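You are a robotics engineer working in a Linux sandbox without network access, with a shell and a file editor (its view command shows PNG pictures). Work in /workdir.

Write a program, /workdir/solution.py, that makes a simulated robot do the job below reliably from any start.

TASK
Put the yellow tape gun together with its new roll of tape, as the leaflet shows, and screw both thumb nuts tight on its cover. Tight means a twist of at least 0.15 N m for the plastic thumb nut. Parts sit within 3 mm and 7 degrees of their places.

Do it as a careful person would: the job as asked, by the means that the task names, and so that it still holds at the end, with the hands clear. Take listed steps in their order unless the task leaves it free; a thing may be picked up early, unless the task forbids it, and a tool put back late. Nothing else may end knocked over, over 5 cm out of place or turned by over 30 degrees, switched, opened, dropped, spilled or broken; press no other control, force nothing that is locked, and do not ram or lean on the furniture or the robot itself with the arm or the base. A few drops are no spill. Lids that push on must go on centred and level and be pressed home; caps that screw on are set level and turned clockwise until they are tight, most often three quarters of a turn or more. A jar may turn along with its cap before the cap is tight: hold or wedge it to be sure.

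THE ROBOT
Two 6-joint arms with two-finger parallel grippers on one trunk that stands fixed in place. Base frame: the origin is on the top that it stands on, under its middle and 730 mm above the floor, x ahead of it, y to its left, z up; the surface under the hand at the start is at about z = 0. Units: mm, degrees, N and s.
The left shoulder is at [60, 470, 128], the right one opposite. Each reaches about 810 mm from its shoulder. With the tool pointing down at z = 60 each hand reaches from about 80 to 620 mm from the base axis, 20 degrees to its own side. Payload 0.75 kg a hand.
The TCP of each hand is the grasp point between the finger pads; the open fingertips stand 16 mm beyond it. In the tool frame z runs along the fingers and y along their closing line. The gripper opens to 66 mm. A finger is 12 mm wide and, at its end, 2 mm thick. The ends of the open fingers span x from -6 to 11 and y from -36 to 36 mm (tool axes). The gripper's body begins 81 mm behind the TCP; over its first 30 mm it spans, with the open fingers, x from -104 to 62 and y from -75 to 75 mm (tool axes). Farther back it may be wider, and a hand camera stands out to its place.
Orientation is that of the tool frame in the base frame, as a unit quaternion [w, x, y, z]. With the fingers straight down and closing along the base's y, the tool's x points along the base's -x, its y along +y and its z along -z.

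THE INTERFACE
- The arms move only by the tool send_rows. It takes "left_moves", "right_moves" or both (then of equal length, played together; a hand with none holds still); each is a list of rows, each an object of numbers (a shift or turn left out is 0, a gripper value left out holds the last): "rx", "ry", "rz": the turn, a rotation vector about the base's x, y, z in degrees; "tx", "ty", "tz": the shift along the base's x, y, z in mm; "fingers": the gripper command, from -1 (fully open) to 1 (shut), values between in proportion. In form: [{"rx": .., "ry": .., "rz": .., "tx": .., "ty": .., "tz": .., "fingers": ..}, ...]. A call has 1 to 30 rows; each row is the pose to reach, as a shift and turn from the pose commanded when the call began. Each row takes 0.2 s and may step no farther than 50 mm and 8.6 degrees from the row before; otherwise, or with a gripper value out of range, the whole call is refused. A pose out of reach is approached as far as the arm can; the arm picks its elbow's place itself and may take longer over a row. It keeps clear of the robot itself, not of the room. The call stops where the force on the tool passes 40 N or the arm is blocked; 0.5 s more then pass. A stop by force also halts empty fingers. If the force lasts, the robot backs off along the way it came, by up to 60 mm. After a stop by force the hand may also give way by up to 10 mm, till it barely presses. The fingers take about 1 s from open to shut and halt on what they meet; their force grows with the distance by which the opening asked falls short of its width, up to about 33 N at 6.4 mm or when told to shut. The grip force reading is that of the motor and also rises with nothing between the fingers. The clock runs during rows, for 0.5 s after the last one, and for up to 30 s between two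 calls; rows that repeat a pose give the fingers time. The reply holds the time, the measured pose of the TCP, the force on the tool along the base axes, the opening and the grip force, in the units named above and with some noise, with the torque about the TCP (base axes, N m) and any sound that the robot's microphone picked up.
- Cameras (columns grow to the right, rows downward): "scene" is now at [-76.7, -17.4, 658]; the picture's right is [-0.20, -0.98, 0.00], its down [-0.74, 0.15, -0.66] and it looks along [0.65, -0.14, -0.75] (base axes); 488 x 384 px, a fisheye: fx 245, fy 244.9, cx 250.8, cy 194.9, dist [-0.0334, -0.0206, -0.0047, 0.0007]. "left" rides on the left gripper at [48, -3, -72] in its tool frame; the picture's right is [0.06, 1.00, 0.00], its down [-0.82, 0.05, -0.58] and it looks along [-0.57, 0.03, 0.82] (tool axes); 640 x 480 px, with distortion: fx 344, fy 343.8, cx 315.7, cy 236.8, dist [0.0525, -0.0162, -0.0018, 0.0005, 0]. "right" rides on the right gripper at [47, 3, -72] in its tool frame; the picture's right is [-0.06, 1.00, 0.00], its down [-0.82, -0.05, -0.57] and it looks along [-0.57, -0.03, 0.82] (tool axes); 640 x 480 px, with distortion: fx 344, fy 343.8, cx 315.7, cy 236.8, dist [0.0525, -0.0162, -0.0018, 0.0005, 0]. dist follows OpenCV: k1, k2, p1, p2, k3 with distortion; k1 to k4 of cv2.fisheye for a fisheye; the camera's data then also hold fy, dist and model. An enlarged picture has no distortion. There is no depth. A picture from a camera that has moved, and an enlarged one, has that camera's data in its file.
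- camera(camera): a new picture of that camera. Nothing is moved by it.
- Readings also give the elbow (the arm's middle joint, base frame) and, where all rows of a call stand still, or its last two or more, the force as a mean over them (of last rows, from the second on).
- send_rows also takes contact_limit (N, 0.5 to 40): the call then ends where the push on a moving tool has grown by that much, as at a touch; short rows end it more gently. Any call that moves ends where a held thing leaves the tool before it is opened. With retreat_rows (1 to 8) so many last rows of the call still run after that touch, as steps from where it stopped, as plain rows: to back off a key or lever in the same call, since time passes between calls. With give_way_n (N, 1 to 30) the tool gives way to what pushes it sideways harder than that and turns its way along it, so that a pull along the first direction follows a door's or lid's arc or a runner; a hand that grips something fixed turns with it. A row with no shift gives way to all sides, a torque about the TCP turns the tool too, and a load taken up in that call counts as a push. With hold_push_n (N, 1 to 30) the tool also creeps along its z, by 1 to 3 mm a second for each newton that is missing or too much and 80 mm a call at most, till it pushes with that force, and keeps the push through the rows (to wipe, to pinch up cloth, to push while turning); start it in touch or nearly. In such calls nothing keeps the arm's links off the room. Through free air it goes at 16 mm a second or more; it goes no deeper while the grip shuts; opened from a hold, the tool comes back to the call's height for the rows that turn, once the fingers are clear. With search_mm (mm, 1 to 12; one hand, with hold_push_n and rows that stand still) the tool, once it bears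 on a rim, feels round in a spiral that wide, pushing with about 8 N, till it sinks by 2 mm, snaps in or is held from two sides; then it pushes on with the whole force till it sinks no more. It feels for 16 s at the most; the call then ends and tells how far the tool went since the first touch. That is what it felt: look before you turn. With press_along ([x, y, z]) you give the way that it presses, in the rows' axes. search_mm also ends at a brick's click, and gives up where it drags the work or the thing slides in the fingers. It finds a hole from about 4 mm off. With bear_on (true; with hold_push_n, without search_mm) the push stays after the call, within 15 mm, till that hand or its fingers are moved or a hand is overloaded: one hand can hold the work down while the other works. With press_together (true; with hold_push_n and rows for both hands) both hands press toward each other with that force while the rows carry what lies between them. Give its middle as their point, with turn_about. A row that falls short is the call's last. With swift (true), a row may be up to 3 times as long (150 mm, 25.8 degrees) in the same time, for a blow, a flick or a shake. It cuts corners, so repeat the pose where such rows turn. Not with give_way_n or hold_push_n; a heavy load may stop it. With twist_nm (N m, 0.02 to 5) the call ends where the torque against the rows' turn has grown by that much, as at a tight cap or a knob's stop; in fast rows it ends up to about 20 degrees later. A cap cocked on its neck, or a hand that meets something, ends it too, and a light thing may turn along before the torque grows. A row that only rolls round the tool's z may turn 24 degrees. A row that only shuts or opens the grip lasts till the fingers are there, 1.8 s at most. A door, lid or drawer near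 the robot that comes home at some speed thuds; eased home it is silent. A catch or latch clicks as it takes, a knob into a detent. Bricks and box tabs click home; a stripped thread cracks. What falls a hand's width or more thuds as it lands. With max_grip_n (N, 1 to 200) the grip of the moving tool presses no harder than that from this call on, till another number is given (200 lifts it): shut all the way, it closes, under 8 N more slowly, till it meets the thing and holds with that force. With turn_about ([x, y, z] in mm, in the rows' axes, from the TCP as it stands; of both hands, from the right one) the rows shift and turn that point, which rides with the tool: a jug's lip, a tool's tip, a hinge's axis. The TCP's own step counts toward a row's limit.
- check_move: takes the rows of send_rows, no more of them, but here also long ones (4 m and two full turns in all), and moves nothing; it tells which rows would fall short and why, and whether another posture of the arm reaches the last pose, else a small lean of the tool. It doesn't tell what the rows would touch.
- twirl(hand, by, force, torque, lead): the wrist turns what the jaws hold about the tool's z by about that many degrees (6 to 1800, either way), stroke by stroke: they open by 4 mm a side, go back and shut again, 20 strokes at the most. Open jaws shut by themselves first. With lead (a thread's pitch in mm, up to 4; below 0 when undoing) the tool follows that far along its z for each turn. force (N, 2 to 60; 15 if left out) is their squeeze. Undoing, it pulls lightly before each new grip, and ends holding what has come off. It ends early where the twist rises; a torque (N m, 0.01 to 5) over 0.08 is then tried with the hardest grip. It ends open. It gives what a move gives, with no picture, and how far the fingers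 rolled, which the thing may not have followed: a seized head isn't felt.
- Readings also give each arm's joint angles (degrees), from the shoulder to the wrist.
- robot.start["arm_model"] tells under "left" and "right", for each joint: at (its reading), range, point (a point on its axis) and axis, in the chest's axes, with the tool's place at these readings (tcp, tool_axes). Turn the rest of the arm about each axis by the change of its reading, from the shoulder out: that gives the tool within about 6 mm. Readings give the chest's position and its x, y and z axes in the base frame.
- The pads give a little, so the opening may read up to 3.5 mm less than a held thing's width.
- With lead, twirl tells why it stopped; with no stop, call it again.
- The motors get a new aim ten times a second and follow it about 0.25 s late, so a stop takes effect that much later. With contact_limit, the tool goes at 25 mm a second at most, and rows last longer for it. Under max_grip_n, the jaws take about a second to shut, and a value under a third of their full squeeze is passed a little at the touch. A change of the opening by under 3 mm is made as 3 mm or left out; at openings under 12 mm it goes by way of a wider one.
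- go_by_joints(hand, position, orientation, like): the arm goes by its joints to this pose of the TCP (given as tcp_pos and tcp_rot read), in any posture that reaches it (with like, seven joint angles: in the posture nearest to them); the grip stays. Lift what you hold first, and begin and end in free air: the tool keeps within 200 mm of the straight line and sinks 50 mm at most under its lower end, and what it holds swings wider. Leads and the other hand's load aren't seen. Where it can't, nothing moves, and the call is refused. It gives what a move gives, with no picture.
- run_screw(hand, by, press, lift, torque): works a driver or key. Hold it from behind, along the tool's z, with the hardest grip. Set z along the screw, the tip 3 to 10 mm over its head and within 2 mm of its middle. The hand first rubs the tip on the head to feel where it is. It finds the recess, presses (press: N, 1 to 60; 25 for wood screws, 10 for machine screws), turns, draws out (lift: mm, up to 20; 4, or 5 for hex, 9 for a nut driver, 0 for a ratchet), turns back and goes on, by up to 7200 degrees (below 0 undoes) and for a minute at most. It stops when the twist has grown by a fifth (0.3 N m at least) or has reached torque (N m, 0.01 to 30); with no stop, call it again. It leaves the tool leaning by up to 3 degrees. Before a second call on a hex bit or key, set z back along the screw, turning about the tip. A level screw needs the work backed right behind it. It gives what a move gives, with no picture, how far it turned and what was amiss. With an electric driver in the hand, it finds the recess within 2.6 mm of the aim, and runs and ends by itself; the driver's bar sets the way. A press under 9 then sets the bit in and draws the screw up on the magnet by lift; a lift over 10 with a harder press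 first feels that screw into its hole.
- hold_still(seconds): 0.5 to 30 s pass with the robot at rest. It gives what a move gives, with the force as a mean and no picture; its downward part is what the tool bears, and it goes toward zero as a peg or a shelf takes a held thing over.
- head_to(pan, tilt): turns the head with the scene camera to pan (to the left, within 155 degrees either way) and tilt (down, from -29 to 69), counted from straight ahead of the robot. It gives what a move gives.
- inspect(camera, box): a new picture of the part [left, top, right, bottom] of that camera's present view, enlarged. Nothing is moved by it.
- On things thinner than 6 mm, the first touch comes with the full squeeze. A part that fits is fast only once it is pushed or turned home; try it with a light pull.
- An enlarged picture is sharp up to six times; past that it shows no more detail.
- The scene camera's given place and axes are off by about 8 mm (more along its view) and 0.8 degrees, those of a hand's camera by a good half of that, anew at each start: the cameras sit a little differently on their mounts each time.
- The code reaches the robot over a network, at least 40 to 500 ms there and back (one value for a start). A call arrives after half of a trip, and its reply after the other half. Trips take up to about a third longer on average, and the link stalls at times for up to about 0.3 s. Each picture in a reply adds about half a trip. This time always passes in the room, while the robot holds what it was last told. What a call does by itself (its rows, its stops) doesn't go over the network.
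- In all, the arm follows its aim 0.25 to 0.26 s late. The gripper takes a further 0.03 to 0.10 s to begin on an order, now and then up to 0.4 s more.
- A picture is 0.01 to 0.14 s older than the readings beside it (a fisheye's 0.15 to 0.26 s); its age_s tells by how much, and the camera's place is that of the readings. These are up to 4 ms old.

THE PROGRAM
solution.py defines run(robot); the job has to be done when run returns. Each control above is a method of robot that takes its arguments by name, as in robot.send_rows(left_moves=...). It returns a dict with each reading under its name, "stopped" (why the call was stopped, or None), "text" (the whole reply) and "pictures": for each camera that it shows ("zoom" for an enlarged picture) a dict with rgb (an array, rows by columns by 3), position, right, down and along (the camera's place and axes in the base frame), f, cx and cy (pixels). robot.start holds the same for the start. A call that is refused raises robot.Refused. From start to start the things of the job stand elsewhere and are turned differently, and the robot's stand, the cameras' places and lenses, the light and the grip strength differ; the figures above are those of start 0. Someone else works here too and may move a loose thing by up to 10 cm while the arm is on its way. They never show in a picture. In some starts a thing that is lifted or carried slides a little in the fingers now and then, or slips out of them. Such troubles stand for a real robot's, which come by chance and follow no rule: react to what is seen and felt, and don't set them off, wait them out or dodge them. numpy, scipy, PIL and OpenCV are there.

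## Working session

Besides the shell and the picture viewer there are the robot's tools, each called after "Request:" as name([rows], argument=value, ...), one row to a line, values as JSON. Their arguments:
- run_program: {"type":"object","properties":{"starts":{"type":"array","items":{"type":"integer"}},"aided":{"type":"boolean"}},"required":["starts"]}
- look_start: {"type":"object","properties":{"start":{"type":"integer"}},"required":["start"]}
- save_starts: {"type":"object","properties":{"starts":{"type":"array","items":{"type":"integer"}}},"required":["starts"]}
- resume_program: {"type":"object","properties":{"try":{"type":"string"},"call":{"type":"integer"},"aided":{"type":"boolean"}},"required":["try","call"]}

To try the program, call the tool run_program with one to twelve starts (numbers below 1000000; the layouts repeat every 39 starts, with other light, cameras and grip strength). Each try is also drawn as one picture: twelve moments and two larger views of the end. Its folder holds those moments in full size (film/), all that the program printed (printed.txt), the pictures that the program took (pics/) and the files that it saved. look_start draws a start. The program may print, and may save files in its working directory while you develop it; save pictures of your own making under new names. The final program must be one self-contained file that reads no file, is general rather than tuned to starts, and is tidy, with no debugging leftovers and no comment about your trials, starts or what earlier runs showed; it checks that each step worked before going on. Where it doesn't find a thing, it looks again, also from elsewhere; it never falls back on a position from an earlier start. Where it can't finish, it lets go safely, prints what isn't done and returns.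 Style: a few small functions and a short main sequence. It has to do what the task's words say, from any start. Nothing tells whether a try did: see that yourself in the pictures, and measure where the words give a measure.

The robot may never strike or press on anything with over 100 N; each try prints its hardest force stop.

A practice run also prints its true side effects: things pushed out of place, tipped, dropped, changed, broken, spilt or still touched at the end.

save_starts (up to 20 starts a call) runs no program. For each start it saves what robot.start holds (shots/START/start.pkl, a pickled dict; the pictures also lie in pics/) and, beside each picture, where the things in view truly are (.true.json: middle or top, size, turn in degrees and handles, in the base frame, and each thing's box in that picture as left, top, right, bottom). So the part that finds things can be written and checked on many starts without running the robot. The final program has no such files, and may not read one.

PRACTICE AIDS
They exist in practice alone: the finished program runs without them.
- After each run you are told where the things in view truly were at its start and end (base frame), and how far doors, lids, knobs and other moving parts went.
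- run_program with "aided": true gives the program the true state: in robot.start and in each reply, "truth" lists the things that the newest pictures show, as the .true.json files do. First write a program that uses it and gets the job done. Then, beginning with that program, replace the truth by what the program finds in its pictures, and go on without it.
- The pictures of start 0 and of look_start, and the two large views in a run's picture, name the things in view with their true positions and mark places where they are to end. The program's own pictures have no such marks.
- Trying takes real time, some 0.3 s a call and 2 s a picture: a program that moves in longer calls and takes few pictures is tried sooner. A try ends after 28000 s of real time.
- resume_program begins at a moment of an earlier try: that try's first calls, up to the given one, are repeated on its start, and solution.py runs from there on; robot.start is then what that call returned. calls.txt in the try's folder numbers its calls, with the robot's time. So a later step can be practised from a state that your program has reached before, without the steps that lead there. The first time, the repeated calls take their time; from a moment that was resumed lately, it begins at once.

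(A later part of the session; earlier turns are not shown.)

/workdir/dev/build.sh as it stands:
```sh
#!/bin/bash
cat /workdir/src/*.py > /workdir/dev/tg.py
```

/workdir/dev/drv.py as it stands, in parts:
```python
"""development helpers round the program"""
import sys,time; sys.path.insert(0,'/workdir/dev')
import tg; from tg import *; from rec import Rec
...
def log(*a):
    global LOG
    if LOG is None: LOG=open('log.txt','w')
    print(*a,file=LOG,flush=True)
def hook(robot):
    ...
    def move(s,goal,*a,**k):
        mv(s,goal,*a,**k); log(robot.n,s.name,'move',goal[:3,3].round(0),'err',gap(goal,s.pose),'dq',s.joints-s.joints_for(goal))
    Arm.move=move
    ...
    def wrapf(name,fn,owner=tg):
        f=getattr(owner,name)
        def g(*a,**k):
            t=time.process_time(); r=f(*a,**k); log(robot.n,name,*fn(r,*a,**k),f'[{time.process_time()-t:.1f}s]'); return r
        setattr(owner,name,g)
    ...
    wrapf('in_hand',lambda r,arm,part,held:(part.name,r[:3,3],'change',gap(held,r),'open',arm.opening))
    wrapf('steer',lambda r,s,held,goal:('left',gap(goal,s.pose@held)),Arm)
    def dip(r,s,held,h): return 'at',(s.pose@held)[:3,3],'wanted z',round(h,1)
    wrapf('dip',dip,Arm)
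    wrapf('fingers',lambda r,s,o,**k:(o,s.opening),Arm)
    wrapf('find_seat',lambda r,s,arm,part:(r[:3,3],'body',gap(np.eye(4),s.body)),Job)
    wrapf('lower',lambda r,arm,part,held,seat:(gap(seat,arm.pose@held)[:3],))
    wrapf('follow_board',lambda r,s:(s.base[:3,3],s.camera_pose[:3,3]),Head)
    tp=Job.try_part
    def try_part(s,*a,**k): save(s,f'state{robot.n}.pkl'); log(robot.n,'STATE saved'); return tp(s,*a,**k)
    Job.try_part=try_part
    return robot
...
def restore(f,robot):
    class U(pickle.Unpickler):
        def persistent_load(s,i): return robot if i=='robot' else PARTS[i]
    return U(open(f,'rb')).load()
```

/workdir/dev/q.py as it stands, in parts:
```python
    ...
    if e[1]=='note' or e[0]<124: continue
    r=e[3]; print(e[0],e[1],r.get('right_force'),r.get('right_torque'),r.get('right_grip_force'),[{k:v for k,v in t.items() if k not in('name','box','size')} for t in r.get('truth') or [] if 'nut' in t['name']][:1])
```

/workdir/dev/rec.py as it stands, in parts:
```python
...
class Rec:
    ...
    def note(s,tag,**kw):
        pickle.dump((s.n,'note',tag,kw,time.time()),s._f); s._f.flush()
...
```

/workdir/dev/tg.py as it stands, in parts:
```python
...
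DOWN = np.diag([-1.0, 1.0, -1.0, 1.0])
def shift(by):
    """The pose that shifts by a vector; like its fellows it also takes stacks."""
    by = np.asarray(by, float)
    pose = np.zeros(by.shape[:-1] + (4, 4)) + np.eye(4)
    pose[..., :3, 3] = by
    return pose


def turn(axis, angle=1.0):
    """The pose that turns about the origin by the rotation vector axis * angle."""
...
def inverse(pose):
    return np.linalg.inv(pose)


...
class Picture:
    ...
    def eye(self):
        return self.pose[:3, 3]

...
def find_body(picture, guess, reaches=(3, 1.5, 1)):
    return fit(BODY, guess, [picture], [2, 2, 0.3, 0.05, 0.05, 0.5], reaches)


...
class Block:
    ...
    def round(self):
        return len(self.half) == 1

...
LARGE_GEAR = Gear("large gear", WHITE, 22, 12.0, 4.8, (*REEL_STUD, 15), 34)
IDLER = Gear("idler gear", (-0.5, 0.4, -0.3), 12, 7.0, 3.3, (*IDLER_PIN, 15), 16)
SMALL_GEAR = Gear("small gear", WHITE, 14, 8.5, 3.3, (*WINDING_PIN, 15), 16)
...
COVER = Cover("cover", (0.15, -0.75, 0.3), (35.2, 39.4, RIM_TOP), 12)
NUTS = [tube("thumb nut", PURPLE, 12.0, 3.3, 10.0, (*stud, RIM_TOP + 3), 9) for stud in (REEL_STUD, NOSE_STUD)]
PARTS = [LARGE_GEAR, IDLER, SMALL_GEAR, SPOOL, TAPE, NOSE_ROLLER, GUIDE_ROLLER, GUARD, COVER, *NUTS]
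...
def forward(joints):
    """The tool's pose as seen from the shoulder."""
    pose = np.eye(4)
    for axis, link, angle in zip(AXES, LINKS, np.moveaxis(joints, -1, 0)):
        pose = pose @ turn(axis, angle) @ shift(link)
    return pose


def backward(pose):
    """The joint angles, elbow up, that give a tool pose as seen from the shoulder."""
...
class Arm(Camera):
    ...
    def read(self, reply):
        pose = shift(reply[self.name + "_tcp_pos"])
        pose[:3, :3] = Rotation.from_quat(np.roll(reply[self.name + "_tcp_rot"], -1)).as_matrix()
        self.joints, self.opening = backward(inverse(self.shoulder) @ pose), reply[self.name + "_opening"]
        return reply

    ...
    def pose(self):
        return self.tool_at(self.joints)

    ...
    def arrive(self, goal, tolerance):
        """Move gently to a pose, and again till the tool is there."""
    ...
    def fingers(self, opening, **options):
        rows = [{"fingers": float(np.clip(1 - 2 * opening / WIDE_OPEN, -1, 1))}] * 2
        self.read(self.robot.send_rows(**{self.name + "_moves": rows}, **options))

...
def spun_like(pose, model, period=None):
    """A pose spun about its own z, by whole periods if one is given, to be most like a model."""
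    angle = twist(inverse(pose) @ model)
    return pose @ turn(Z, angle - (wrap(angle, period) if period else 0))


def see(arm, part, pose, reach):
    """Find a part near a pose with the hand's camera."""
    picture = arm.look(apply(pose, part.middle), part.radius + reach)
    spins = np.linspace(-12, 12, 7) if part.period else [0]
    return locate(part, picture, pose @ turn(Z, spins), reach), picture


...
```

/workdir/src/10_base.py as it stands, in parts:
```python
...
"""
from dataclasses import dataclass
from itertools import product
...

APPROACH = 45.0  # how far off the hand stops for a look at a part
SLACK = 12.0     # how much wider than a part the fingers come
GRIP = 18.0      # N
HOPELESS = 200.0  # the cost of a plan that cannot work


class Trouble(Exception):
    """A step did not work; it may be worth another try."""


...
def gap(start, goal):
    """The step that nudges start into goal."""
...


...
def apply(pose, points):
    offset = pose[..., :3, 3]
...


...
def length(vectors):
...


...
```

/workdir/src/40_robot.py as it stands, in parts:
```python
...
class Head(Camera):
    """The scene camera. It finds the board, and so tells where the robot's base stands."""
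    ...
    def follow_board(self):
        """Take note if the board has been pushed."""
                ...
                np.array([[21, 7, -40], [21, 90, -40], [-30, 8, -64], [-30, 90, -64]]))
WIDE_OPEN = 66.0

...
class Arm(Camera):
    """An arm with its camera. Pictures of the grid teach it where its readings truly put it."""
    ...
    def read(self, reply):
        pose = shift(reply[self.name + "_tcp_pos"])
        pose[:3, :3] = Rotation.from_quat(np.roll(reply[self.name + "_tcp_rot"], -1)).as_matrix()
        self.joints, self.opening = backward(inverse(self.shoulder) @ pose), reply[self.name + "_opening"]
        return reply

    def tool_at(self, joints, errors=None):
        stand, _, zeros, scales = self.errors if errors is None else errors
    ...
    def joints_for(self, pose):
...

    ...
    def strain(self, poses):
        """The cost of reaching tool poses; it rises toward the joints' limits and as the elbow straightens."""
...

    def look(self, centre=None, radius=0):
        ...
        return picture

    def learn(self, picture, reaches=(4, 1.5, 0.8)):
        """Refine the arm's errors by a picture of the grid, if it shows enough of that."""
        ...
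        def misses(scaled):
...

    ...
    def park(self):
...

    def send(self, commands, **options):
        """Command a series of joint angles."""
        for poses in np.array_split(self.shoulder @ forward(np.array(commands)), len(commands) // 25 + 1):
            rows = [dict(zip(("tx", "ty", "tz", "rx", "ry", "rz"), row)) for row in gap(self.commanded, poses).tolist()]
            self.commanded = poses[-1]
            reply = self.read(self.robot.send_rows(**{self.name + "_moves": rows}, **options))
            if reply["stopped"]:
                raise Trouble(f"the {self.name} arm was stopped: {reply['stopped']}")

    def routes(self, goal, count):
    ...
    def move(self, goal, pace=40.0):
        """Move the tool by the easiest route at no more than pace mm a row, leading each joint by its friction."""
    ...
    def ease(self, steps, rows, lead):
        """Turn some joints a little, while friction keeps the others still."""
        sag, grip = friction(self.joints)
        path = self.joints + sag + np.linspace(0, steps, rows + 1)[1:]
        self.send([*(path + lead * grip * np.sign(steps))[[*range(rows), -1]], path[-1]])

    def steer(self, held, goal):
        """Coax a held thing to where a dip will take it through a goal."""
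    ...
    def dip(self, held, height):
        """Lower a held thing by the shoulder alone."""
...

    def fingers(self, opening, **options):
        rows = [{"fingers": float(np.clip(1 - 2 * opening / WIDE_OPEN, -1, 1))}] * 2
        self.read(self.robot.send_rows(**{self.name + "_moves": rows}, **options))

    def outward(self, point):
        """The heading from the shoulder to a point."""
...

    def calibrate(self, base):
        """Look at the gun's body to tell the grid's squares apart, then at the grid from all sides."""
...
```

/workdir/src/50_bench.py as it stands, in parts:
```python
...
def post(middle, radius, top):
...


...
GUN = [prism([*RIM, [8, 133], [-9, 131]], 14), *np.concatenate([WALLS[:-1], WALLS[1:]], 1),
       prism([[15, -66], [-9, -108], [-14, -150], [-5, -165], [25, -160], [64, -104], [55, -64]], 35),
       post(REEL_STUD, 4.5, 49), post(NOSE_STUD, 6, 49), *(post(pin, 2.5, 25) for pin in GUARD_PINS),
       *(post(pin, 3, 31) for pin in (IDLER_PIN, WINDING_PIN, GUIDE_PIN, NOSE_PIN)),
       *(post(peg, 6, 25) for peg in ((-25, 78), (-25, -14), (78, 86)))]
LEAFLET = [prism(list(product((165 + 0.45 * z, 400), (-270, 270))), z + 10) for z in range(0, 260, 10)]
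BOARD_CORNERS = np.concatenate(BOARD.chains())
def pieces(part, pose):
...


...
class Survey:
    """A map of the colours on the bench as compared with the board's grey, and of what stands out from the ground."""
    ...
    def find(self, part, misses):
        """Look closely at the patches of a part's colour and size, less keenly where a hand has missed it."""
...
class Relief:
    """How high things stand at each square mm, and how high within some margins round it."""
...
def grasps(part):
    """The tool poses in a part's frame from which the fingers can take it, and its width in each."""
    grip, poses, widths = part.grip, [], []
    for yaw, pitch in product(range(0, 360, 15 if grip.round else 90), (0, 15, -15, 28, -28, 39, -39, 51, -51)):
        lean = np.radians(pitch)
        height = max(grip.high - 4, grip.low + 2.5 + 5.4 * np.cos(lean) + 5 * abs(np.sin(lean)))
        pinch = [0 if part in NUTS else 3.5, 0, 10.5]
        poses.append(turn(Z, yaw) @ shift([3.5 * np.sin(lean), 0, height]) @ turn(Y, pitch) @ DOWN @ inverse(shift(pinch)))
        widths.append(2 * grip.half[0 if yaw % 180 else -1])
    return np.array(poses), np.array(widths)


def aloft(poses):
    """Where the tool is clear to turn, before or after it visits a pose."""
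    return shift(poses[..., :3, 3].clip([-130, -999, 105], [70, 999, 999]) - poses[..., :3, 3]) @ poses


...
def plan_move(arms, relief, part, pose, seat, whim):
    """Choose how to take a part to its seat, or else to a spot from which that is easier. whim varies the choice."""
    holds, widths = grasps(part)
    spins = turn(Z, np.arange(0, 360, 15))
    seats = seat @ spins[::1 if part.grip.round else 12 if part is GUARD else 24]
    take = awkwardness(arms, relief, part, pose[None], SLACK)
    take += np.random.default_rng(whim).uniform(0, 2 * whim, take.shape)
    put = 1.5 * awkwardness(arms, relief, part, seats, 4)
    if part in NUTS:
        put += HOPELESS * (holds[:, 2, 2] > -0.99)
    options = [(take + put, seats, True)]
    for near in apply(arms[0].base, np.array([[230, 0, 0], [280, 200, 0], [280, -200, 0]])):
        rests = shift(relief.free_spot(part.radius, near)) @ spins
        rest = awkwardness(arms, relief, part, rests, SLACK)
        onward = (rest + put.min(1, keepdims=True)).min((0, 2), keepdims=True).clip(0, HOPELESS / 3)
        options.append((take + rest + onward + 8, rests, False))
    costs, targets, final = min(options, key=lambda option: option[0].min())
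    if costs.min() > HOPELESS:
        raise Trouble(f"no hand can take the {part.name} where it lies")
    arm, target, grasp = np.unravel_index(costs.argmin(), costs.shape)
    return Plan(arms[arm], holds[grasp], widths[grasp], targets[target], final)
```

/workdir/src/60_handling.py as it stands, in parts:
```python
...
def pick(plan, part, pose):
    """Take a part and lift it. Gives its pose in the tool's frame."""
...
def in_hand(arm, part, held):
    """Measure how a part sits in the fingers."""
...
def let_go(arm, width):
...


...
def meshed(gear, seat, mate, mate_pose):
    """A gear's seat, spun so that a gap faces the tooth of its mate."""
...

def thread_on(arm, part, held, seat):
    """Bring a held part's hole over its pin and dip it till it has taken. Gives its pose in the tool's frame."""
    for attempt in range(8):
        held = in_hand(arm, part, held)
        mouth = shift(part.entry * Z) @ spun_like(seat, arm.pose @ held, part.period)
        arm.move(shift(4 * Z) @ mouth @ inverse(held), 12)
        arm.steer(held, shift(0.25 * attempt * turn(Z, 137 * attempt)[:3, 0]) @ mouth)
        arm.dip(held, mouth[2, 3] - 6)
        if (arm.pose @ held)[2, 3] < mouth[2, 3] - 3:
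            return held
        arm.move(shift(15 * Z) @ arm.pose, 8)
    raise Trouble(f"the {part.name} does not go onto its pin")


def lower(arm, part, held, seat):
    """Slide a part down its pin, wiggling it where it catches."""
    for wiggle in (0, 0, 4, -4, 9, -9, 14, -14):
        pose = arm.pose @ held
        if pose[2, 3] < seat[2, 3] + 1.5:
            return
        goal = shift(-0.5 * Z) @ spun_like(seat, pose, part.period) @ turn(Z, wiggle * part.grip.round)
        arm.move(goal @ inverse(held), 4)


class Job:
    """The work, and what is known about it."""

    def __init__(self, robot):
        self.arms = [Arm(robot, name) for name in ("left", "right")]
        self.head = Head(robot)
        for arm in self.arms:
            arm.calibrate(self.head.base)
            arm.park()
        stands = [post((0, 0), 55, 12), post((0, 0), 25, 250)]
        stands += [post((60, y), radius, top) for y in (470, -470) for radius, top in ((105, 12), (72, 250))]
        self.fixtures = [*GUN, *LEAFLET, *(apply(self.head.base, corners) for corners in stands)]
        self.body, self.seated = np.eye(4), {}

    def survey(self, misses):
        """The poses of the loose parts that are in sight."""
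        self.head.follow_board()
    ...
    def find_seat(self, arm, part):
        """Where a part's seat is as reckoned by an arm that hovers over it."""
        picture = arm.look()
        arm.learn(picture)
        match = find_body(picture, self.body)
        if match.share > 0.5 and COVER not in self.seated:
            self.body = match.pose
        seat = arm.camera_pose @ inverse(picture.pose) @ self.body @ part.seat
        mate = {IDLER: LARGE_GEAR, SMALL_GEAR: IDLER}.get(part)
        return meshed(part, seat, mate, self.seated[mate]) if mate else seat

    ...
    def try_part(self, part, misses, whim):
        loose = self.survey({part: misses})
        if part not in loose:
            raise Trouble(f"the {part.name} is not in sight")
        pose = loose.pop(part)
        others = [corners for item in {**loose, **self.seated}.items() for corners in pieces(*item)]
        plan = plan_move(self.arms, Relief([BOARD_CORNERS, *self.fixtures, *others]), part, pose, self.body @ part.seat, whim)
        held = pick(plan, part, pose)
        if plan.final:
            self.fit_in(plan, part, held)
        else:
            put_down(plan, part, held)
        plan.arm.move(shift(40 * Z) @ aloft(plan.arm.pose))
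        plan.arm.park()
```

```bash
cd /workdir; ls runs/019_start9; grep -n '' runs/019_start9/calls.txt | sed -n '1,2p;$p'
cat > solution.py <<'E'
import sys; sys.path.insert(0,'/workdir/dev')
from drv import *
import traceback
def run(robot):
    robot=hook(robot); robot.n=187
    try:
        job,arm,held,seat,z=restore('../019_start9/nut187.pkl',robot); part=NUTS[0]
        def rep(r,w): log(robot.n,'R',w,'J5',arm.joints[5].round(1),'lag',(backward(inverse(arm.shoulder)@arm.commanded)-arm.joints)[5].round(1),'tq',r['right_torque'][2],'F',r['right_force'],'grip',r['right_grip_force'],r['right_opening'],arm.pose[:3,3].round(1),r['stopped'],[l for l in r['text'].split('\n') if 'sound' in l or 'hear' in l],[(t['yaw']) for t in r['truth'] if 'nut' in t['name']][:1])
        def roll(by,step,**o):
            n=int(abs(by)/step)+1; ax=arm.commanded[:3,2]; q=arm.joints[5]
            rows=[dict(zip(('rx','ry','rz'),(ax*a).tolist())) for a in np.linspace(0,by,n+1)[1:]]
            r=arm.read(robot.send_rows(right_moves=rows,**o)); arm.commanded=arm.commanded@turn(Z,by); rep(r,f'roll {by:.0f}')
            if r['stopped']: log(r['text']); arm.commanded=arm.shoulder@forward(arm.joints)
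            return r
        rep(arm.read(robot.send_rows(right_moves=[{'fingers':1}]*2,max_grip_n=14)),'shut')
        roll(150,20); arm.fingers(32); roll(-150,23)
        m,p=see(arm,part,shift([*seat[:2,3],z]),8); c=m.pose[:3,3]
        arm.arrive(shift(c+18*Z)@spun_like(DOWN,arm.pose)@shift(-2*X),1.0)
        rep(arm.read(robot.send_rows(right_moves=[{'fingers':1}]*2,max_grip_n=200)),'shut')
        tq=0
        for k in range(45):
            r=roll(10 if tq<.07 else 3,20); tq=r['right_torque'][2]
            if r['stopped']: break
        arm.fingers(32); see(arm,part,shift([*seat[:2,3],z]),8)
    except Exception: log(traceback.format_exc())
E
```

```text
calls.txt
film
film.png
log.pkl
log.txt
nut139.pkl
nut148.pkl
nut154.pkl
nut163.pkl
nut169.pkl
nut175.pkl
nut181.pkl
nut187.pkl
nut193.pkl
pics
printed.txt
solution.py
1:1 1.1 s go_by_joints
2:2 2.4 s go_by_joints
196:196 340.1 s inspect
```

Request:
resume_program(try="019_start9", call=187, aided=true)

```text
start 9: the program ran to its end; ended at 381 s after 55 calls; force stops 0; side effects: none; picture: runs/020_start9/film.png
truly, at the start (base frame, mm): large reel gear middle [265.0, -155.0, 22.0], turned -90.0 degrees; idler gear middle [198.0, -70.0, 22.0], turned 16.0 degrees; small winding gear middle [377.0, -436.0, 22.0], turned -16.0 degrees; adhesive tape roll middle [455.0, -515.0, 17.0], turned -40.0 degrees; take-up spool middle [448.0, -397.0, 18.0], turned 76.0 degrees; nose roller middle [152.0, -225.0, 10.0], turned 27.0 degrees; reel guard middle [160.0, 135.0, 9.0], turned 134.0 degrees; tape gun cover middle [407.0, 156.0, 19.0], turned 83.0 degrees; plastic thumb nut middle [250.0, -28.0, 16.0], turned -102.0 degrees; plastic thumb nut middle [270.0, 235.0, 16.0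], turned -132.0 degrees; wooden stamp middle [290.0, 620.0, 11.0], turned -82.0 degrees; box leaflet middle [518.0, 780.0, 133.0], turned -90.0 degrees; tape gun body middle [386.0, -142.0, 30.0], turned -90.0 degrees; grey project board middle [345.0, -130.0, 13.0], turned -90.0 degrees
truly, at the end (base frame, mm): large reel gear middle [265.0, -155.0, 22.0], turned -90.0 degrees; idler gear middle [198.0, -70.0, 22.0], turned 16.0 degrees; small winding gear middle [377.0, -436.0, 22.0], turned -16.0 degrees; adhesive tape roll middle [455.0, -515.0, 17.0], turned -40.0 degrees; take-up spool middle [448.0, -397.0, 18.0], turned 76.0 degrees; nose roller middle [152.0, -225.0, 10.0], turned 27.0 degrees; reel guard middle [160.0, 135.0, 9.0], turned 134.0 degrees; tape gun cover middle [387.0, -100.0, 45.0], turned -92.0 degrees; plastic thumb nut middle [381.0, -145.0, 45.0], turned -128.0 degrees; plastic thumb nut middle [270.0, 235.0, 16.0], turned -132.0 degrees; tape gun body middle [387.0, -142.0, 30.0], turned -91.0 degrees; grey project board middle [345.0, -130.0, 13.0], turned -90.0 degrees; tape gun leaflet middle [610.0, -130.0, 133.0], turned -90.0 degrees; wooden stamp middle [290.0, 620.0, 11.0], turned -82.0 degrees; box leaflet middle [518.0, 780.0, 133.0], turned -90.0 degrees
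```

```bash
cd /workdir; d=$(ls -d runs/020*); cat $d/log.txt | grep -v -E ' (settle|learn|fingers|move) '  | grep -v -E '^(left|chest|head|right_(elbow|tcp_rot))' | sed 's/from guess.*//; s/ None//' | cut -c1-200 | tail -n 60
```

```text
188 R shut J5 -134.2 lag 0.0 tq 0.0 F [3.4, 3.3, -0.8] grip 13.3 21.8 [ 35.3 -15.3  59. ] [] [164.0]
189 R roll 150 J5 15.3 lag 0.6 tq 0.01 F [-0.6, 0.0, -0.5] grip 13.1 21.8 [ 34.9 -15.2  59.1] [] [14.0]
191 R roll -150 J5 -133.4 lag -0.8 tq -0.03 F [-7.0, -5.8, -3.4] grip 0.1 31.6 [ 35.5 -15.7  59.7] [] [14.0]
192 locate thumb nut [ 35.22 -15.54  40.13] tilt 0.5 share 0.81 84 
195 R shut J5 -133.2 lag 0.0 tq 0.01 F [-0.1, 0.7, -1.2] grip 28.8 22.3 [ 33.  -15.4  58.1] [] [14.0]
196 R roll 10 J5 -123.7 lag 0.5 tq 0.04 F [-1.6, -1.8, 0.5] grip 28.0 22.3 [ 32.9 -15.1  58.1] [] [5.0]
197 R roll 10 J5 -113.5 lag 0.3 tq 0.04 F [-1.8, -1.3, 0.0] grip 28.7 22.3 [ 32.8 -14.7  58.1] [] [-5.0]
198 R roll 10 J5 -103.2 lag 0.0 tq 0.02 F [-2.5, -2.0, 0.3] grip 28.2 22.3 [ 32.7 -14.4  58.3] [] [-15.0]
199 R roll 10 J5 -94.0 lag 0.8 tq 0.13 F [-1.7, -0.9, -0.6] grip 28.0 22.3 [ 32.9 -14.1  58.6] [] [-24.0]
200 R roll 3 J5 -90.5 lag 0.3 tq 0.02 F [-0.4, -0.1, -1.2] grip 27.6 22.3 [ 32.9 -14.1  58.7] [] [-28.0]
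201 R roll 10 J5 -80.8 lag 0.6 tq 0.07 F [-0.3, 1.3, 0.3] grip 28.3 22.3 [ 33.1 -13.8  58.8] [] [-37.0]
202 R roll 3 J5 -77.6 lag 0.4 tq 0.01 F [0.1, 1.1, 0.6] grip 27.8 22.3 [ 33.2 -13.8  58.8] [] [-41.0]
203 R roll 10 J5 -68.1 lag 0.9 tq 0.12 F [1.2, 2.9, -0.6] grip 28.1 22.3 [ 33.4 -13.6  58.8] [] [-50.0]
204 R roll 3 J5 -64.5 lag 0.3 tq -0.01 F [5.9, 6.9, 0.0] grip 27.6 22.3 [ 33.5 -13.5  58.8] [] [-54.0]
205 R roll 10 J5 -54.7 lag 0.5 tq 0.07 F [2.2, 2.0, 0.0] grip 28.7 22.3 [ 33.7 -13.4  58.8] [] [-63.0]
206 R roll 3 J5 -51.9 lag 0.7 tq 0.13 F [2.1, 3.1, 0.3] grip 28.3 22.3 [ 33.8 -13.4  58.8] [] [-66.0]
207 R roll 3 J5 -49.0 lag 0.8 tq 0.1 F [1.9, 3.0, -1.4] grip 28.2 22.3 [ 33.9 -13.4  58.9] [] [-69.0]
208 R roll 3 J5 -46.0 lag 0.8 tq 0.09 F [2.9, 2.9, -0.4] grip 28.0 22.3 [ 34.  -13.4  58.9] [] [-72.0]
209 R roll 3 J5 -42.9 lag 0.7 tq 0.08 F [5.6, 4.9, 0.5] grip 27.8 22.3 [ 34.2 -13.5  58.7] [] [-75.0]
210 R roll 3 J5 -39.6 lag 0.4 tq 0.08 F [5.6, 4.0, -0.6] grip 28.0 22.3 [ 34.3 -13.5  58.7] [] [-78.0]
211 R roll 3 J5 -36.6 lag 0.4 tq 0.06 F [6.0, 5.0, 0.0] grip 28.0 22.3 [ 34.4 -13.5  58.8] [] [-81.0]
212 R roll 10 J5 -26.6 lag 0.4 tq 0.02 F [-0.8, -0.3, 0.5] grip 27.7 22.2 [ 34.6 -13.9  58.8] [] [-90.0]
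213 R roll 10 J5 -16.7 lag 0.5 tq 0.05 F [4.8, 6.2, -0.6] grip 28.2 21.4 [ 34.6 -14.2  58.9] [] [-93.0]
214 R roll 10 J5 -7.2 lag 1.0 tq 0.12 F [3.9, 2.2, -0.5] grip 28.0 21.3 [ 34.6 -14.6  58.7] [] [-102.0]
215 R roll 3 J5 -4.3 lag 1.1 tq 0.17 F [1.1, -0.2, 0.8] grip 27.8 21.3 [ 34.7 -14.7  58.7] [] [-105.0]
216 R roll 3 J5 -1.4 lag 1.2 tq 0.19 F [0.9, 0.0, 0.0] grip 27.8 21.3 [ 34.7 -14.7  58.7] [] [-107.0]
217 R roll 3 J5 1.4 lag 1.4 tq 0.22 F [1.9, 0.6, -0.2] grip 28.5 21.3 [ 34.9 -14.9  58.6] [] [-109.0]
218 R roll 3 J5 4.4 lag 1.4 tq 0.29 F [3.8, 1.9, 0.6] grip 27.8 21.3 [ 35.  -15.   58.6] [] [-111.0]
219 R roll 3 J5 7.5 lag 1.3 tq 0.29 F [1.7, -0.6, 1.2] grip 27.9 21.3 [ 35.1 -15.2  58.6] [] [-114.0]
220 R roll 3 J5 10.3 lag 1.5 tq 0.31 F [0.9, -1.0, -0.8] grip 27.3 21.4 [ 35.4 -15.4  58.7] [] [-116.0]
221 R roll 3 J5 13.1 lag 1.7 tq 0.36 F [-0.5, -3.0, 0.5] grip 28.5 21.4 [ 35.2 -15.7  58.9] [] [-118.0]
222 R roll 3 J5 16.1 lag 1.7 tq 0.39 F [0.4, -1.9, 0.4] grip 28.2 21.4 [ 35.1 -15.8  58.9] [] [-119.0]
223 R roll 3 J5 19.4 lag 1.4 tq 0.38 F [0.2, -1.9, 0.0] grip 28.1 21.8 [ 34.8 -16.   58.9] [] [-121.0]
224 R roll 3 J5 21.8 lag 2.0 tq 0.47 F [-0.2, -1.6, -0.1] grip 27.8 22.1 [ 34.4 -15.8  58.8] [] [-121.0]
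225 R roll 3 J5 24.9 lag 1.9 tq 0.38 F [0.5, -1.0, 0.5] grip 28.0 22.2 [ 34.2 -15.7  58.7] [] [-121.0]
226 R roll 3 J5 27.7 lag 2.1 tq 0.41 F [3.3, 3.0, 1.3] grip 27.9 22.3 [ 34.3 -15.7  58.6] [] [-121.0]
227 R roll 3 J5 31.9 lag 0.9 tq 0.28 F [-1.8, -1.6, 0.1] grip 28.2 22.5 [ 33.5 -15.6  58.4] [] [-121.0]
228 R roll 3 J5 35.2 lag 0.6 tq 0.09 F [-0.4, 0.9, -0.2] grip 27.8 22.2 [ 32.8 -15.4  58.3] [] [-121.0]
229 R roll 3 J5 38.4 lag 0.4 tq 0.07 F [-0.6, 1.8, 0.6] grip 27.9 21.8 [ 32.1 -14.9  58.3] [] [-121.0]
230 R roll 3 J5 41.0 lag 0.8 tq 0.08 F [1.3, 3.1, 0.9] grip 27.9 21.4 [ 31.6 -14.6  58.3] [] [-121.0]
231 R roll 3 J5 44.4 lag 0.4 tq 0.1 F [1.7, 4.1, 2.1] grip 28.5 21.1 [ 30.7 -14.4  57.9] [] [-121.0]
232 R roll 3 J5 46.9 lag 0.9 tq 0.16 F [2.8, 5.1, 3.6] grip 27.6 20.8 [ 30.3 -14.2  57.8] [] [-121.0]
233 R roll 3 J5 49.6 lag 1.2 tq 0.23 F [-2.9, -1.2, 2.0] grip 27.6 20.7 [ 29.9 -14.1  57.8] [] [-121.0]
234 R roll 3 J5 52.7 lag 1.1 tq 0.25 F [-3.2, -1.0, 1.9] grip 27.7 20.7 [ 29.5 -13.9  57.8] [] [-121.0]
235 R roll 3 J5 55.6 lag 1.2 tq 0.27 F [-2.7, 0.0, -0.1] grip 28.6 20.8 [ 29.  -13.6  57.9] [] [-121.0]
236 R roll 3 J5 58.9 lag 0.9 tq 0.26 F [-1.1, 3.2, 0.6] grip 28.4 20.2 [ 28.6 -12.8  57.6] [] [-121.0]
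237 R roll 3 J5 61.0 lag 1.8 tq 0.34 F [-4.5, -0.7, 0.8] grip 27.7 20.4 [ 28.5 -12.7  57.6] [] [-121.0]
238 R roll 3 J5 64.0 lag 1.8 tq 0.5 F [-4.2, -0.4, 0.3] grip 27.6 20.6 [ 28.4 -12.7  57.6] [] [-123.0]
239 R roll 3 J5 66.6 lag 2.2 tq 0.6 F [-3.2, 0.8, -0.6] grip 27.4 20.4 [ 28.4 -12.5  57.6] [] [-126.0]
240 R roll 3 J5 69.3 lag 2.5 tq 0.66 F [1.1, 4.4, 1.4] grip 27.9 20.6 [ 28.5 -12.4  57.8] [] [-128.0]
242 locate thumb nut [ 35.83 -14.55  40.21] tilt 0.5 share 0.83 87 
```

```bash
cd /workdir; python3 - <<'E'
s=open('src/50_bench.py').read()
s=s.replace('''        pinch = [0 if part in NUTS else 3.5, 0, 10.5]
''','').replace('inverse(shift(pinch))','shift(-PINCH)')
s=s.replace('''    if part in NUTS:
        put += HOPELESS * (holds[:, 2, 2] > -0.99)
''','')
open('src/50_bench.py','w').write(s)
s=open('src/40_robot.py').read()
s=s.replace('WIDE_OPEN = 66.0','PINCH = np.array([3.5, 0, 10.5])  # the middle of the pads\' ends\nWIDE_OPEN = 66.0')
s=s.replace('''        self.joints, self.opening = backward(inverse(self.shoulder) @ pose), reply[self.name + "_opening"]
''','''        self.joints, self.opening = backward(inverse(self.shoulder) @ pose), reply[self.name + "_opening"]
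        self.holding = reply[self.name + "_grip_force"] > 5 and self.opening > 2
        self.torque = reply[self.name + "_torque"][2]
''')
s=s.replace('''            if reply["stopped"]:
''','''            if reply["stopped"]:
                self.commanded = self.shoulder @ forward(self.joints)
''')
s=s.replace('''    def fingers(self''','''    def roll(self, angle):
        self.ease(np.eye(6)[5] * angle, int(abs(angle) / 21) + 1, 0)

    def fingers(self''')
s=s.replace("self.send([*(path + lead * grip * np.sign(steps))[[*range(rows), -1]], path[-1]])","led = path + lead * grip * np.sign(steps)\n        self.send([*led, led[-1], path[-1]] if lead else path)")
open('src/40_robot.py','w').write(s)
s=open('src/10_base.py').read()
a=s.index('APPROACH ='); b=s.index('class Trouble')
s=s[:a]+'''APPROACH = 45.0   # how far off the hand stops for a look at a part
SLACK = 12.0      # how much wider than a part the fingers come
GRIP = 18.0       # N
TIGHT = 0.29      # N m as the wrist reads it, which leaves room for its friction
THREAD = 1.0      # the studs' pitch
HOPELESS = 200.0  # the cost of a plan that cannot work


'''+s[b:]
open('src/10_base.py','w').write(s)
s=open('src/60_handling.py').read()
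a=s.index('def thread_on')
s=s[:a]+'''def thread_on(arm, part, held, seat):
    """Bring a held part's hole over its pin and dip it till it has taken. Gives its pose in the tool's frame."""
    depth = 3.0 if part in NUTS else 6.0
    for attempt in range(7):
        held = in_hand(arm, part, held)
        mouth = shift(part.entry * Z) @ spun_like(seat, arm.pose @ held, part.period)
        arm.move(shift(4.5 * Z) @ mouth @ inverse(held), 12)
        arm.steer(held, shift(0.25 * attempt * turn(Z, 137 * attempt)[:3, 0]) @ mouth)
        for push in (0, 1.5):
            arm.dip(held, mouth[2, 3] - depth - push)
            held = in_hand(arm, part, held)
            off = gap(mouth, arm.pose @ held)
            if off[2] < -0.55 * depth and length(off[:2]) < 3 and length(off[3:5]) < 6:
                return held
        arm.move(shift(18 * Z) @ arm.pose, 8)
    raise Trouble(f"the {part.name} does not go onto its pin")


def lower(arm, part, held, seat):
    """Slide a part down its pin, wiggling it where it catches."""
    goal = spun_like(seat, arm.pose @ held, part.period)
    for push, wiggle in enumerate((0, 0, 5, -5, 11, -11)):
        arm.move(shift(-(0.5 + 0.5 * push) * Z) @ goal @ turn(Z, wiggle * part.grip.round) @ inverse(held), 4)
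        if (arm.pose @ held)[2, 3] < seat[2, 3] + 1.5:
            return


def tighten(arm, nut, seat):
    """Run a nut down its stud in strokes, the last of them step by step, till the wrist feels it tight."""
    pose = shift(6 * Z) @ seat
    poise = turn(Z, arm.outward(seat[:3, 3]) + STROKE / 2) @ DOWN
    arm.move(aloft(shift(seat[:3, 3]) @ poise))
    for _ in range(24):
        arm.fingers(2 * nut.grip.half[0] + 9)
        arm.roll(-STROKE / 2 - arm.joints[5])
        match, _ = see(arm, nut, pose, 8)
        if match.share < 0.45:
            raise Trouble("a thumb nut is not on its stud")
        pose = shift(match.pose[:3, 3])
        arm.arrive(pose @ poise @ shift([-0.7, 0, -18.7]), 1.3)
        free = min(STROKE, 360 * (pose[2, 3] - seat[2, 3] - 0.7) / THREAD)
        arm.fingers(0, max_grip_n=13 if free > 90 else 200)
        if free > 90:
            arm.roll(free)
            continue
        felt = [0]
        while arm.joints[5] < STROKE / 2 and length(gap(pose, arm.pose)[:2]) < 3.5:
            arm.roll(4 if felt[-1] > 0.1 else 13)
            felt.append(arm.torque)
            if felt[-1] >= TIGHT and felt[-2] >= 0.75 * TIGHT:
                return let_go(arm, 2 * nut.grip.half[0] + 5)
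    raise Trouble("a thumb nut does not get tight")


'''
open('src/60_handling.py','w').write(s)
s=open('src/10_base.py').read()
s=s.replace('THREAD = 1.0 ','STROKE = 270.0    # how far the wrist turns a nut with one grip\nTHREAD = 1.0 ')
open('src/10_base.py','w').write(s)
E
cat > src/70_job.py <<'E'
# ---------------------------------------------------------------- the job

class Job:
    """The robot at work, and what it knows about the gun."""

    def __init__(self, robot):
        self.arms = [Arm(robot, name) for name in ("left", "right")]
        self.head = Head(robot)
        for arm in self.arms:
            arm.calibrate(self.head.base)
            arm.park()
        stands = [post((0, 0), 55, 12), post((0, 0), 25, 250)]
        stands += [post((60, y), radius, top) for y in (470, -470) for radius, top in ((105, 12), (72, 250))]
        self.surroundings = [*LEAFLET, *(apply(self.head.base, corners) for corners in stands)]
        self.body, self.seated, self.misses = np.eye(4), {}, {part: [] for part in PARTS}

    def loose_parts(self):
        """The poses of the loose parts that the head sees."""
        self.head.follow_board()
        for arm in self.arms:
            arm.base = self.head.base
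        survey = Survey(self.head, [*GUN, *self.surroundings])
        loose = sorted((part for part in PARTS if part not in self.seated), key=lambda part: -length(part.colour[:2]))
        poses = {part: survey.find(part, self.misses[part]) for part in loose}
        nuts = [nut for nut in NUTS if nut in poses]
        poses.update(zip(nuts, sorted(map(poses.get, nuts), key=lambda pose: np.inf if pose is None else pose[1, 3])))
        return {part: pose for part, pose in poses.items() if pose is not None}

    def find_seat(self, arm, part):
        """Where a part's seat is as reckoned by an arm that hovers over it."""
        picture = arm.look()
        arm.learn(picture)
        match = find_body(picture, self.body)
        if match.share > 0.5 and COVER not in self.seated:
            self.body = match.pose
        seat = arm.camera_pose @ inverse(picture.pose) @ self.body @ part.seat
        mate = {IDLER: LARGE_GEAR, SMALL_GEAR: IDLER}.get(part)
        return meshed(part, seat, mate, self.seated[mate]) if mate else seat

    def fit_in(self, plan, part, held):
        """Put a held part onto its pin, and see that it sits."""
        arm = plan.arm
        arm.move(shift((70 - plan.target[2, 3]) * Z) @ plan.target @ plan.grasp, 25)
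        seat = self.find_seat(arm, part)
        held = thread_on(arm, part, held, seat)
        if part in NUTS:
            seat = shift(6 * Z) @ seat
        else:
            lower(arm, part, held, seat)
        seat = spun_like(seat, arm.pose @ held)
        let_go(arm, plan.width)
        match, _ = see(arm, part, seat, 6)
        off = gap(seat, match.pose)
        if match.share < 0.45 or length(off[:2]) > 3 or off[2] > 2 or length(off[3:5]) > 6:
            raise Trouble(f"the {part.name} does not sit in its place")
        self.seated[part] = match.pose

    def bring(self, part, attempt):
        """Take a part to its seat, or at least nearer to it. Tells whether it is seated."""
        loose = self.loose_parts()
        if part not in loose:
            raise Trouble(f"the {part.name} is not in sight")
        pose = loose.pop(part)
        others = [corners for item in {**loose, **self.seated}.items() for corners in pieces(*item)]
        relief = Relief([BOARD_CORNERS, *GUN, *self.surroundings, *others])
        plan = plan_move(self.arms, relief, part, pose, self.body @ part.seat, attempt)
        try:
            held = pick(plan, part, pose)
            (self.fit_in if plan.final else put_down)(plan, part, held)
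        except Missed:
            self.misses[part].append(pose[:3, 3])
            raise
        finally:
            withdraw(plan.arm, pose @ plan.grasp)
        return plan.final

    def screw_down(self, nut, attempt):
        over = {arm: aloft(nut.seat @ turn(Z, arm.outward(nut.seat[:3, 3])) @ DOWN) for arm in self.arms}
        arm = min(over, key=lambda arm: arm.strain(over[arm]))
        try:
            arm.move(over[arm])
            tighten(arm, nut, self.find_seat(arm, nut))
        finally:
            withdraw(arm)
        return True


def withdraw(arm, source=None):
    """Free a hand and park it. What it still holds goes back to the tool pose that it was taken from."""
    with suppress(Trouble):
        if arm.holding and source is not None and length(gap(arm.pose, source)[:3]) > 10:
            for pose in (raised(arm.pose), aloft(source), shift(20 * Z) @ source, shift(2 * Z) @ source):
                arm.move(pose, 15)
    with suppress(Trouble):
        if arm.opening < WIDE_OPEN - 2:
            let_go(arm, arm.opening + 2)
        arm.move(shift(40 * Z) @ aloft(arm.pose))
    arm.park()


def persist(step, part):
    """Try a step till it is done."""
    for attempt in range(12):
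        try:
            if step(part, attempt):
                return
        except Trouble as trouble:
            print(f"Trying again: {trouble}.")
    raise Trouble(f"too many tries with the {part.name}")


def run(robot):
    steps = [("fit", part) for part in PARTS] + [("tighten", nut) for nut in NUTS]
    try:
        job = Job(robot)
        while steps:
            action, part = steps[0]
            persist(job.bring if action == "fit" else job.screw_down, part)
            steps.pop(0)
        print("The tape gun is put together and both thumb nuts are tight.")
    except (Trouble, robot.Refused) as trouble:
        print(f"Stopped: {trouble}. Not done:", ", ".join(f"{action} the {part.name}" for action, part in steps))
E
python3 - <<'E'
s=open('/workdir/src/10_base.py').read()
s=s.replace('from dataclasses','from contextlib import suppress\nfrom dataclasses')
open('/workdir/src/10_base.py','w').write(s)
s=open('/workdir/src/50_bench.py').read()
s=s.replace('''def aloft(''','''def raised(pose):
    return shift(max(0, CARRY - pose[2, 3]) * Z) @ pose


def aloft(''').replace('-999, 105]','-999, CARRY]')
open('/workdir/src/50_bench.py','w').write(s)
s=open('/workdir/src/10_base.py').read()
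s=s.replace('SLACK = ','CARRY = 105.0     # how high the tool travels\nSLACK = ')
open('/workdir/src/10_base.py','w').write(s)
s=open('/workdir/dev/drv.py').read()
s=s.replace('Job.try_part','Job.bring')
s=s.replace("        mv(s,goal,*a,**k); log(","        q0=s.joints; mv(s,goal,*a,**k); robot.note('move',name=s.name,q0=q0,goal=s.joints_for(goal),q=s.joints); log(")
s=s.replace("    tp=Job.bring","    wrapf('roll',lambda r,s,a:(round(a),'tq',s.torque,s.opening,s.pose[:3,3].round(1)),Arm)\n    tg.print=lambda *a:log(robot.n,'PRINT',*a)\n    tp=Job.bring")
open('/workdir/dev/drv.py','w').write(s)
E
bash dev/build.sh
cat > dev/main.py <<'E'
import sys; sys.path.insert(0,'/workdir/dev')
from drv import *
import traceback
def run(robot):
    robot=hook(robot)
    try: tg.run(robot)
    except Exception: log('PRINT',traceback.format_exc())
E
cp dev/main.py solution.py
cat > dev/sum.py <<'E'
"""one line per plan"""
import sys,glob,re
for d in sorted(glob.glob('/workdir/runs/'+sys.argv[1]+'*')):
    o=[]
    for l in open(d+'/log.txt'):
        w=l.split()
        if len(w)<2: continue
        if w[1]=='plan_move': m=re.search(r'===== (\S+).* (left|right) final (\w+).*pitch (\d+)',l); o.append(f"| {w[0]} {m[1]} {m[2][0].upper()}{m[4] if m[4]!='0' else ''}{'' if m[3]=='True' else '>rest'}")
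        elif w[1]=='steer': o[-1]+='s'
        elif w[1]=='dip': o[-1]+='d'
        elif 'PRINT' in w[:2]: o.append('\n    !'+l.strip()[:150].replace('PRINT ','').replace('Trying again: ','')+'\n')
        elif 'Error' in w[0]: o.append(l)
    print(d.split('/')[-1],' '.join(o))
E
```

```text
(no output)
```

Request:
run_program(starts=[0,10,22,5])

```text
start 0: the program ran to its end; ended at 617 s after 420 calls; force stops 0; side effects: tg brake is still touched; picture: runs/021_start0/film.png
truly, at the start (base frame, mm): large reel gear middle [232.0, -475.0, 20.0], turned -119.0 degrees; idler gear middle [160.0, -243.0, 11.0], turned -3.0 degrees; small winding gear middle [340.0, -467.0, 22.0], turned 64.0 degrees; adhesive tape roll middle [314.0, -373.0, 17.0], turned -20.0 degrees; take-up spool middle [465.0, -400.0, 18.0], turned 125.0 degrees; nose roller middle [285.0, -75.0, 21.0], turned 110.0 degrees; reel guard middle [166.0, -55.0, 9.0], turned -102.0 degrees; tape gun cover middle [440.0, 252.0, 19.0], turned 147.0 degrees; plastic thumb nut middle [281.0, 89.0, 16.0], turned 127.0 degrees; plastic thumb nut middle [232.0, 96.0, 16.0], turned -38.0 degrees; grey project board middle [345.0, -80.0, 13.0], turned -90.0 degrees; tape gun body middle [386.0, -92.0, 30.0], turned -90.0 degrees; tape gun leaflet middle [610.0, -80.0, 133.0], turned -90.0 degrees; white tray middle [230.0, -680.0, 14.0], turned -90.0 degrees
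truly, at the end (base frame, mm): large reel gear middle [380.0, -93.0, 26.0], turned -115.0 degrees; small winding gear middle [386.0, -31.0, 26.0], turned 9.0 degrees; adhesive tape roll middle [381.0, -93.0, 27.0], turned -19.0 degrees; guide roller middle [344.0, -15.0, 25.0], turned 91.0 degrees; nose roller middle [346.0, 43.0, 25.0], turned -121.0 degrees; reel guard middle [255.0, -75.0, 83.0], turned -31.0 degrees; tape gun cover middle [440.0, 252.0, 19.0], turned 147.0 degrees; plastic thumb nut middle [281.0, 89.0, 16.0], turned 127.0 degrees; plastic thumb nut middle [232.0, 96.0, 16.0], turned -38.0 degrees; grey project board middle [345.0, -80.0, 13.0], turned -90.0 degrees; tape gun body middle [386.0, -91.0, 30.0], turned -90.0 degrees; wooden stamp middle [290.0, 670.0, 11.0], turned -82.0 degrees; tape gun leaflet middle [610.0, -80.0, 133.0], turned -90.0 degrees; box leaflet middle [518.0, 830.0, 133.0], turned -90.0 degrees

start 10: the program ran to its end; ended at 1403 s after 927 calls; force stops 0; side effects: none; picture: runs/021_start10/film.png
truly, at the start (base frame, mm): large reel gear middle [195.0, -259.0, 22.0], turned 175.0 degrees; idler gear middle [227.0, -355.0, 22.0], turned -47.0 degrees; small winding gear middle [358.0, -477.0, 22.0], turned 93.0 degrees; adhesive tape roll middle [438.0, -473.0, 17.0], turned 146.0 degrees; guide roller middle [245.0, -166.0, 21.0], turned 117.0 degrees; nose roller middle [166.0, 23.0, 10.0], turned 90.0 degrees; reel guard middle [166.0, -89.0, 7.0], turned 109.0 degrees; tape gun cover middle [395.0, 117.0, 19.0], turned 118.0 degrees; plastic thumb nut middle [110.0, 71.0, 5.0], turned 5.0 degrees; plastic thumb nut middle [265.0, 165.0, 16.0], turned 169.0 degrees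; wooden stamp middle [290.0, 570.0, 11.0], turned -82.0 degrees; box leaflet middle [519.0, 730.0, 133.0], turned -90.0 degrees; tape gun body middle [386.0, -192.0, 30.0], turned -90.0 degrees; grey project board middle [345.0, -180.0, 13.0], turned -90.0 degrees; tape gun leaflet middle [610.0, -180.0, 133.0], turned -90.0 degrees
truly, at the end (base frame, mm): large reel gear middle [380.0, -195.0, 26.0], turned 166.0 degrees; idler gear middle [362.0, -155.0, 26.0], turned 159.0 degrees; small winding gear middle [387.0, -132.0, 26.0], turned 8.0 degrees; adhesive tape roll middle [380.0, -195.0, 27.0], turned -78.0 degrees; take-up spool middle [387.0, -132.0, 28.0], turned 11.0 degrees; guide roller middle [345.0, -116.0, 25.0], turned 18.0 degrees; reel guard middle [428.0, -177.0, 23.0], turned 90.0 degrees; tape gun cover middle [386.0, -150.0, 45.0], turned -91.0 degrees; plastic thumb nut middle [380.0, -194.0, 45.0], turned -13.0 degrees; plastic thumb nut middle [375.0, -90.0, 45.0], turned -162.0 degrees; grey project board middle [345.0, -180.0, 13.0], turned -90.0 degrees; tape gun body middle [386.0, -192.0, 30.0], turned -90.0 degrees; tape gun leaflet middle [610.0, -180.0, 133.0], turned -90.0 degrees; wooden stamp middle [290.0, 570.0, 11.0], turned -82.0 degrees; box leaflet middle [519.0, 730.0, 133.0], turned -90.0 degrees

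start 22: the program ran to its end; ended at 539 s after 375 calls; force stops 0; side effects: tg brake is still touched; picture: runs/021_start22/film.png
truly, at the start (base frame, mm): large reel gear middle [213.0, -512.0, 22.0], turned -98.0 degrees; idler gear middle [284.0, -517.0, 22.0], turned -92.0 degrees; small winding gear middle [348.0, -447.0, 22.0], turned -174.0 degrees; adhesive tape roll middle [494.0, -489.0, 17.0], turned -9.0 degrees; take-up spool middle [509.0, -401.0, 13.0], turned -158.0 degrees; nose roller middle [234.0, -256.0, 21.0], turned 125.0 degrees; reel guard middle [258.0, 12.0, 20.0], turned 69.0 degrees; tape gun cover middle [391.0, 140.0, 19.0], turned -90.0 degrees; plastic thumb nut middle [125.0, -142.0, 5.0], turned 175.0 degrees; plastic thumb nut middle [68.0, 133.0, 5.0], turned -148.0 degrees; wooden stamp middle [290.0, 620.0, 11.0], turned -82.0 degrees; tape gun body middle [386.0, -142.0, 30.0], turned -90.0 degrees; box leaflet middle [519.0, 780.0, 133.0], turned -90.0 degrees; white tray middle [230.0, -730.0, 14.0], turned -90.0 degrees; grey project board middle [345.0, -130.0, 13.0], turned -90.0 degrees; tape gun leaflet middle [615.0, -127.0, 133.0], turned -90.0 degrees
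truly, at the end (base frame, mm): large reel gear middle [380.0, -145.0, 26.0], turned -99.0 degrees; idler gear middle [361.0, -106.0, 26.0], turned -47.0 degrees; small winding gear middle [385.0, -83.0, 26.0], turned -169.0 degrees; adhesive tape roll middle [381.0, -145.0, 27.0], turned -140.0 degrees; take-up spool middle [386.0, -82.0, 28.0], turned 161.0 degrees; guide roller middle [344.0, -68.0, 25.0], turned -116.0 degrees; nose roller middle [346.0, -9.0, 25.0], turned 130.0 degrees; reel guard middle [340.0, -72.0, 79.0], turned 129.0 degrees; tape gun cover middle [391.0, 140.0, 19.0], turned -90.0 degrees; plastic thumb nut middle [125.0, -142.0, 5.0], turned 175.0 degrees; plastic thumb nut middle [68.0, 133.0, 5.0], turned -148.0 degrees; grey project board middle [345.0, -130.0, 13.0], turned -90.0 degrees; tape gun body middle [386.0, -143.0, 30.0], turned -90.0 degrees; tape gun leaflet middle [615.0, -127.0, 133.0], turned -90.0 degrees; wooden stamp middle [290.0, 620.0, 11.0], turned -82.0 degrees; box leaflet middle [519.0, 780.0, 133.0], turned -90.0 degrees

start 5: the program ran to its end; ended at 1015 s after 598 calls; force stops 0; side effects: none; picture: runs/021_start5/film.png
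truly, at the start (base frame, mm): large reel gear middle [258.0, -134.0, 22.0], turned -43.0 degrees; idler gear middle [151.0, -248.0, 11.0], turned -164.0 degrees; small winding gear middle [328.0, -418.0, 22.0], turned -146.0 degrees; adhesive tape roll middle [516.0, -318.0, 13.0], turned 117.0 degrees; take-up spool middle [457.0, -412.0, 18.0], turned -144.0 degrees; nose roller middle [246.0, -26.0, 21.0], turned 113.0 degrees; reel guard middle [174.0, -108.0, 7.0], turned 113.0 degrees; tape gun cover middle [391.0, 240.0, 19.0], turned -90.0 degrees; plastic thumb nut middle [77.0, 115.0, 5.0], turned 141.0 degrees; plastic thumb nut middle [193.0, -22.0, 16.0], turned 124.0 degrees; wooden stamp middle [290.0, 720.0, 11.0], turned -82.0 degrees; tape gun body middle [386.0, -42.0, 30.0], turned -90.0 degrees; box leaflet middle [519.0, 880.0, 133.0], turned -90.0 degrees; grey project board middle [345.0, -30.0, 13.0], turned -90.0 degrees
truly, at the end (base frame, mm): large reel gear middle [379.0, -44.0, 26.0], turned 148.0 degrees; idler gear middle [361.0, -5.0, 26.0], turned -138.0 degrees; small winding gear middle [385.0, 19.0, 26.0], turned 136.0 degrees; adhesive tape roll middle [379.0, -44.0, 27.0], turned 32.0 degrees; take-up spool middle [385.0, 19.0, 28.0], turned -173.0 degrees; guide roller middle [344.0, 34.0, 25.0], turned -110.0 degrees; reel guard middle [426.0, -25.0, 23.0], turned -90.0 degrees; tape gun cover middle [386.0, 1.0, 45.0], turned -90.0 degrees; plastic thumb nut middle [373.0, 60.0, 51.0], turned 59.0 degrees; plastic thumb nut middle [379.0, -44.0, 51.0], turned 73.0 degrees; tape gun body middle [385.0, -41.0, 30.0], turned -90.0 degrees; grey project board middle [345.0, -30.0, 13.0], turned -90.0 degrees; tape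 gun leaflet middle [613.0, 28.0, 133.0], turned -90.0 degrees; wooden stamp middle [290.0, 720.0, 11.0], turned -82.0 degrees
```

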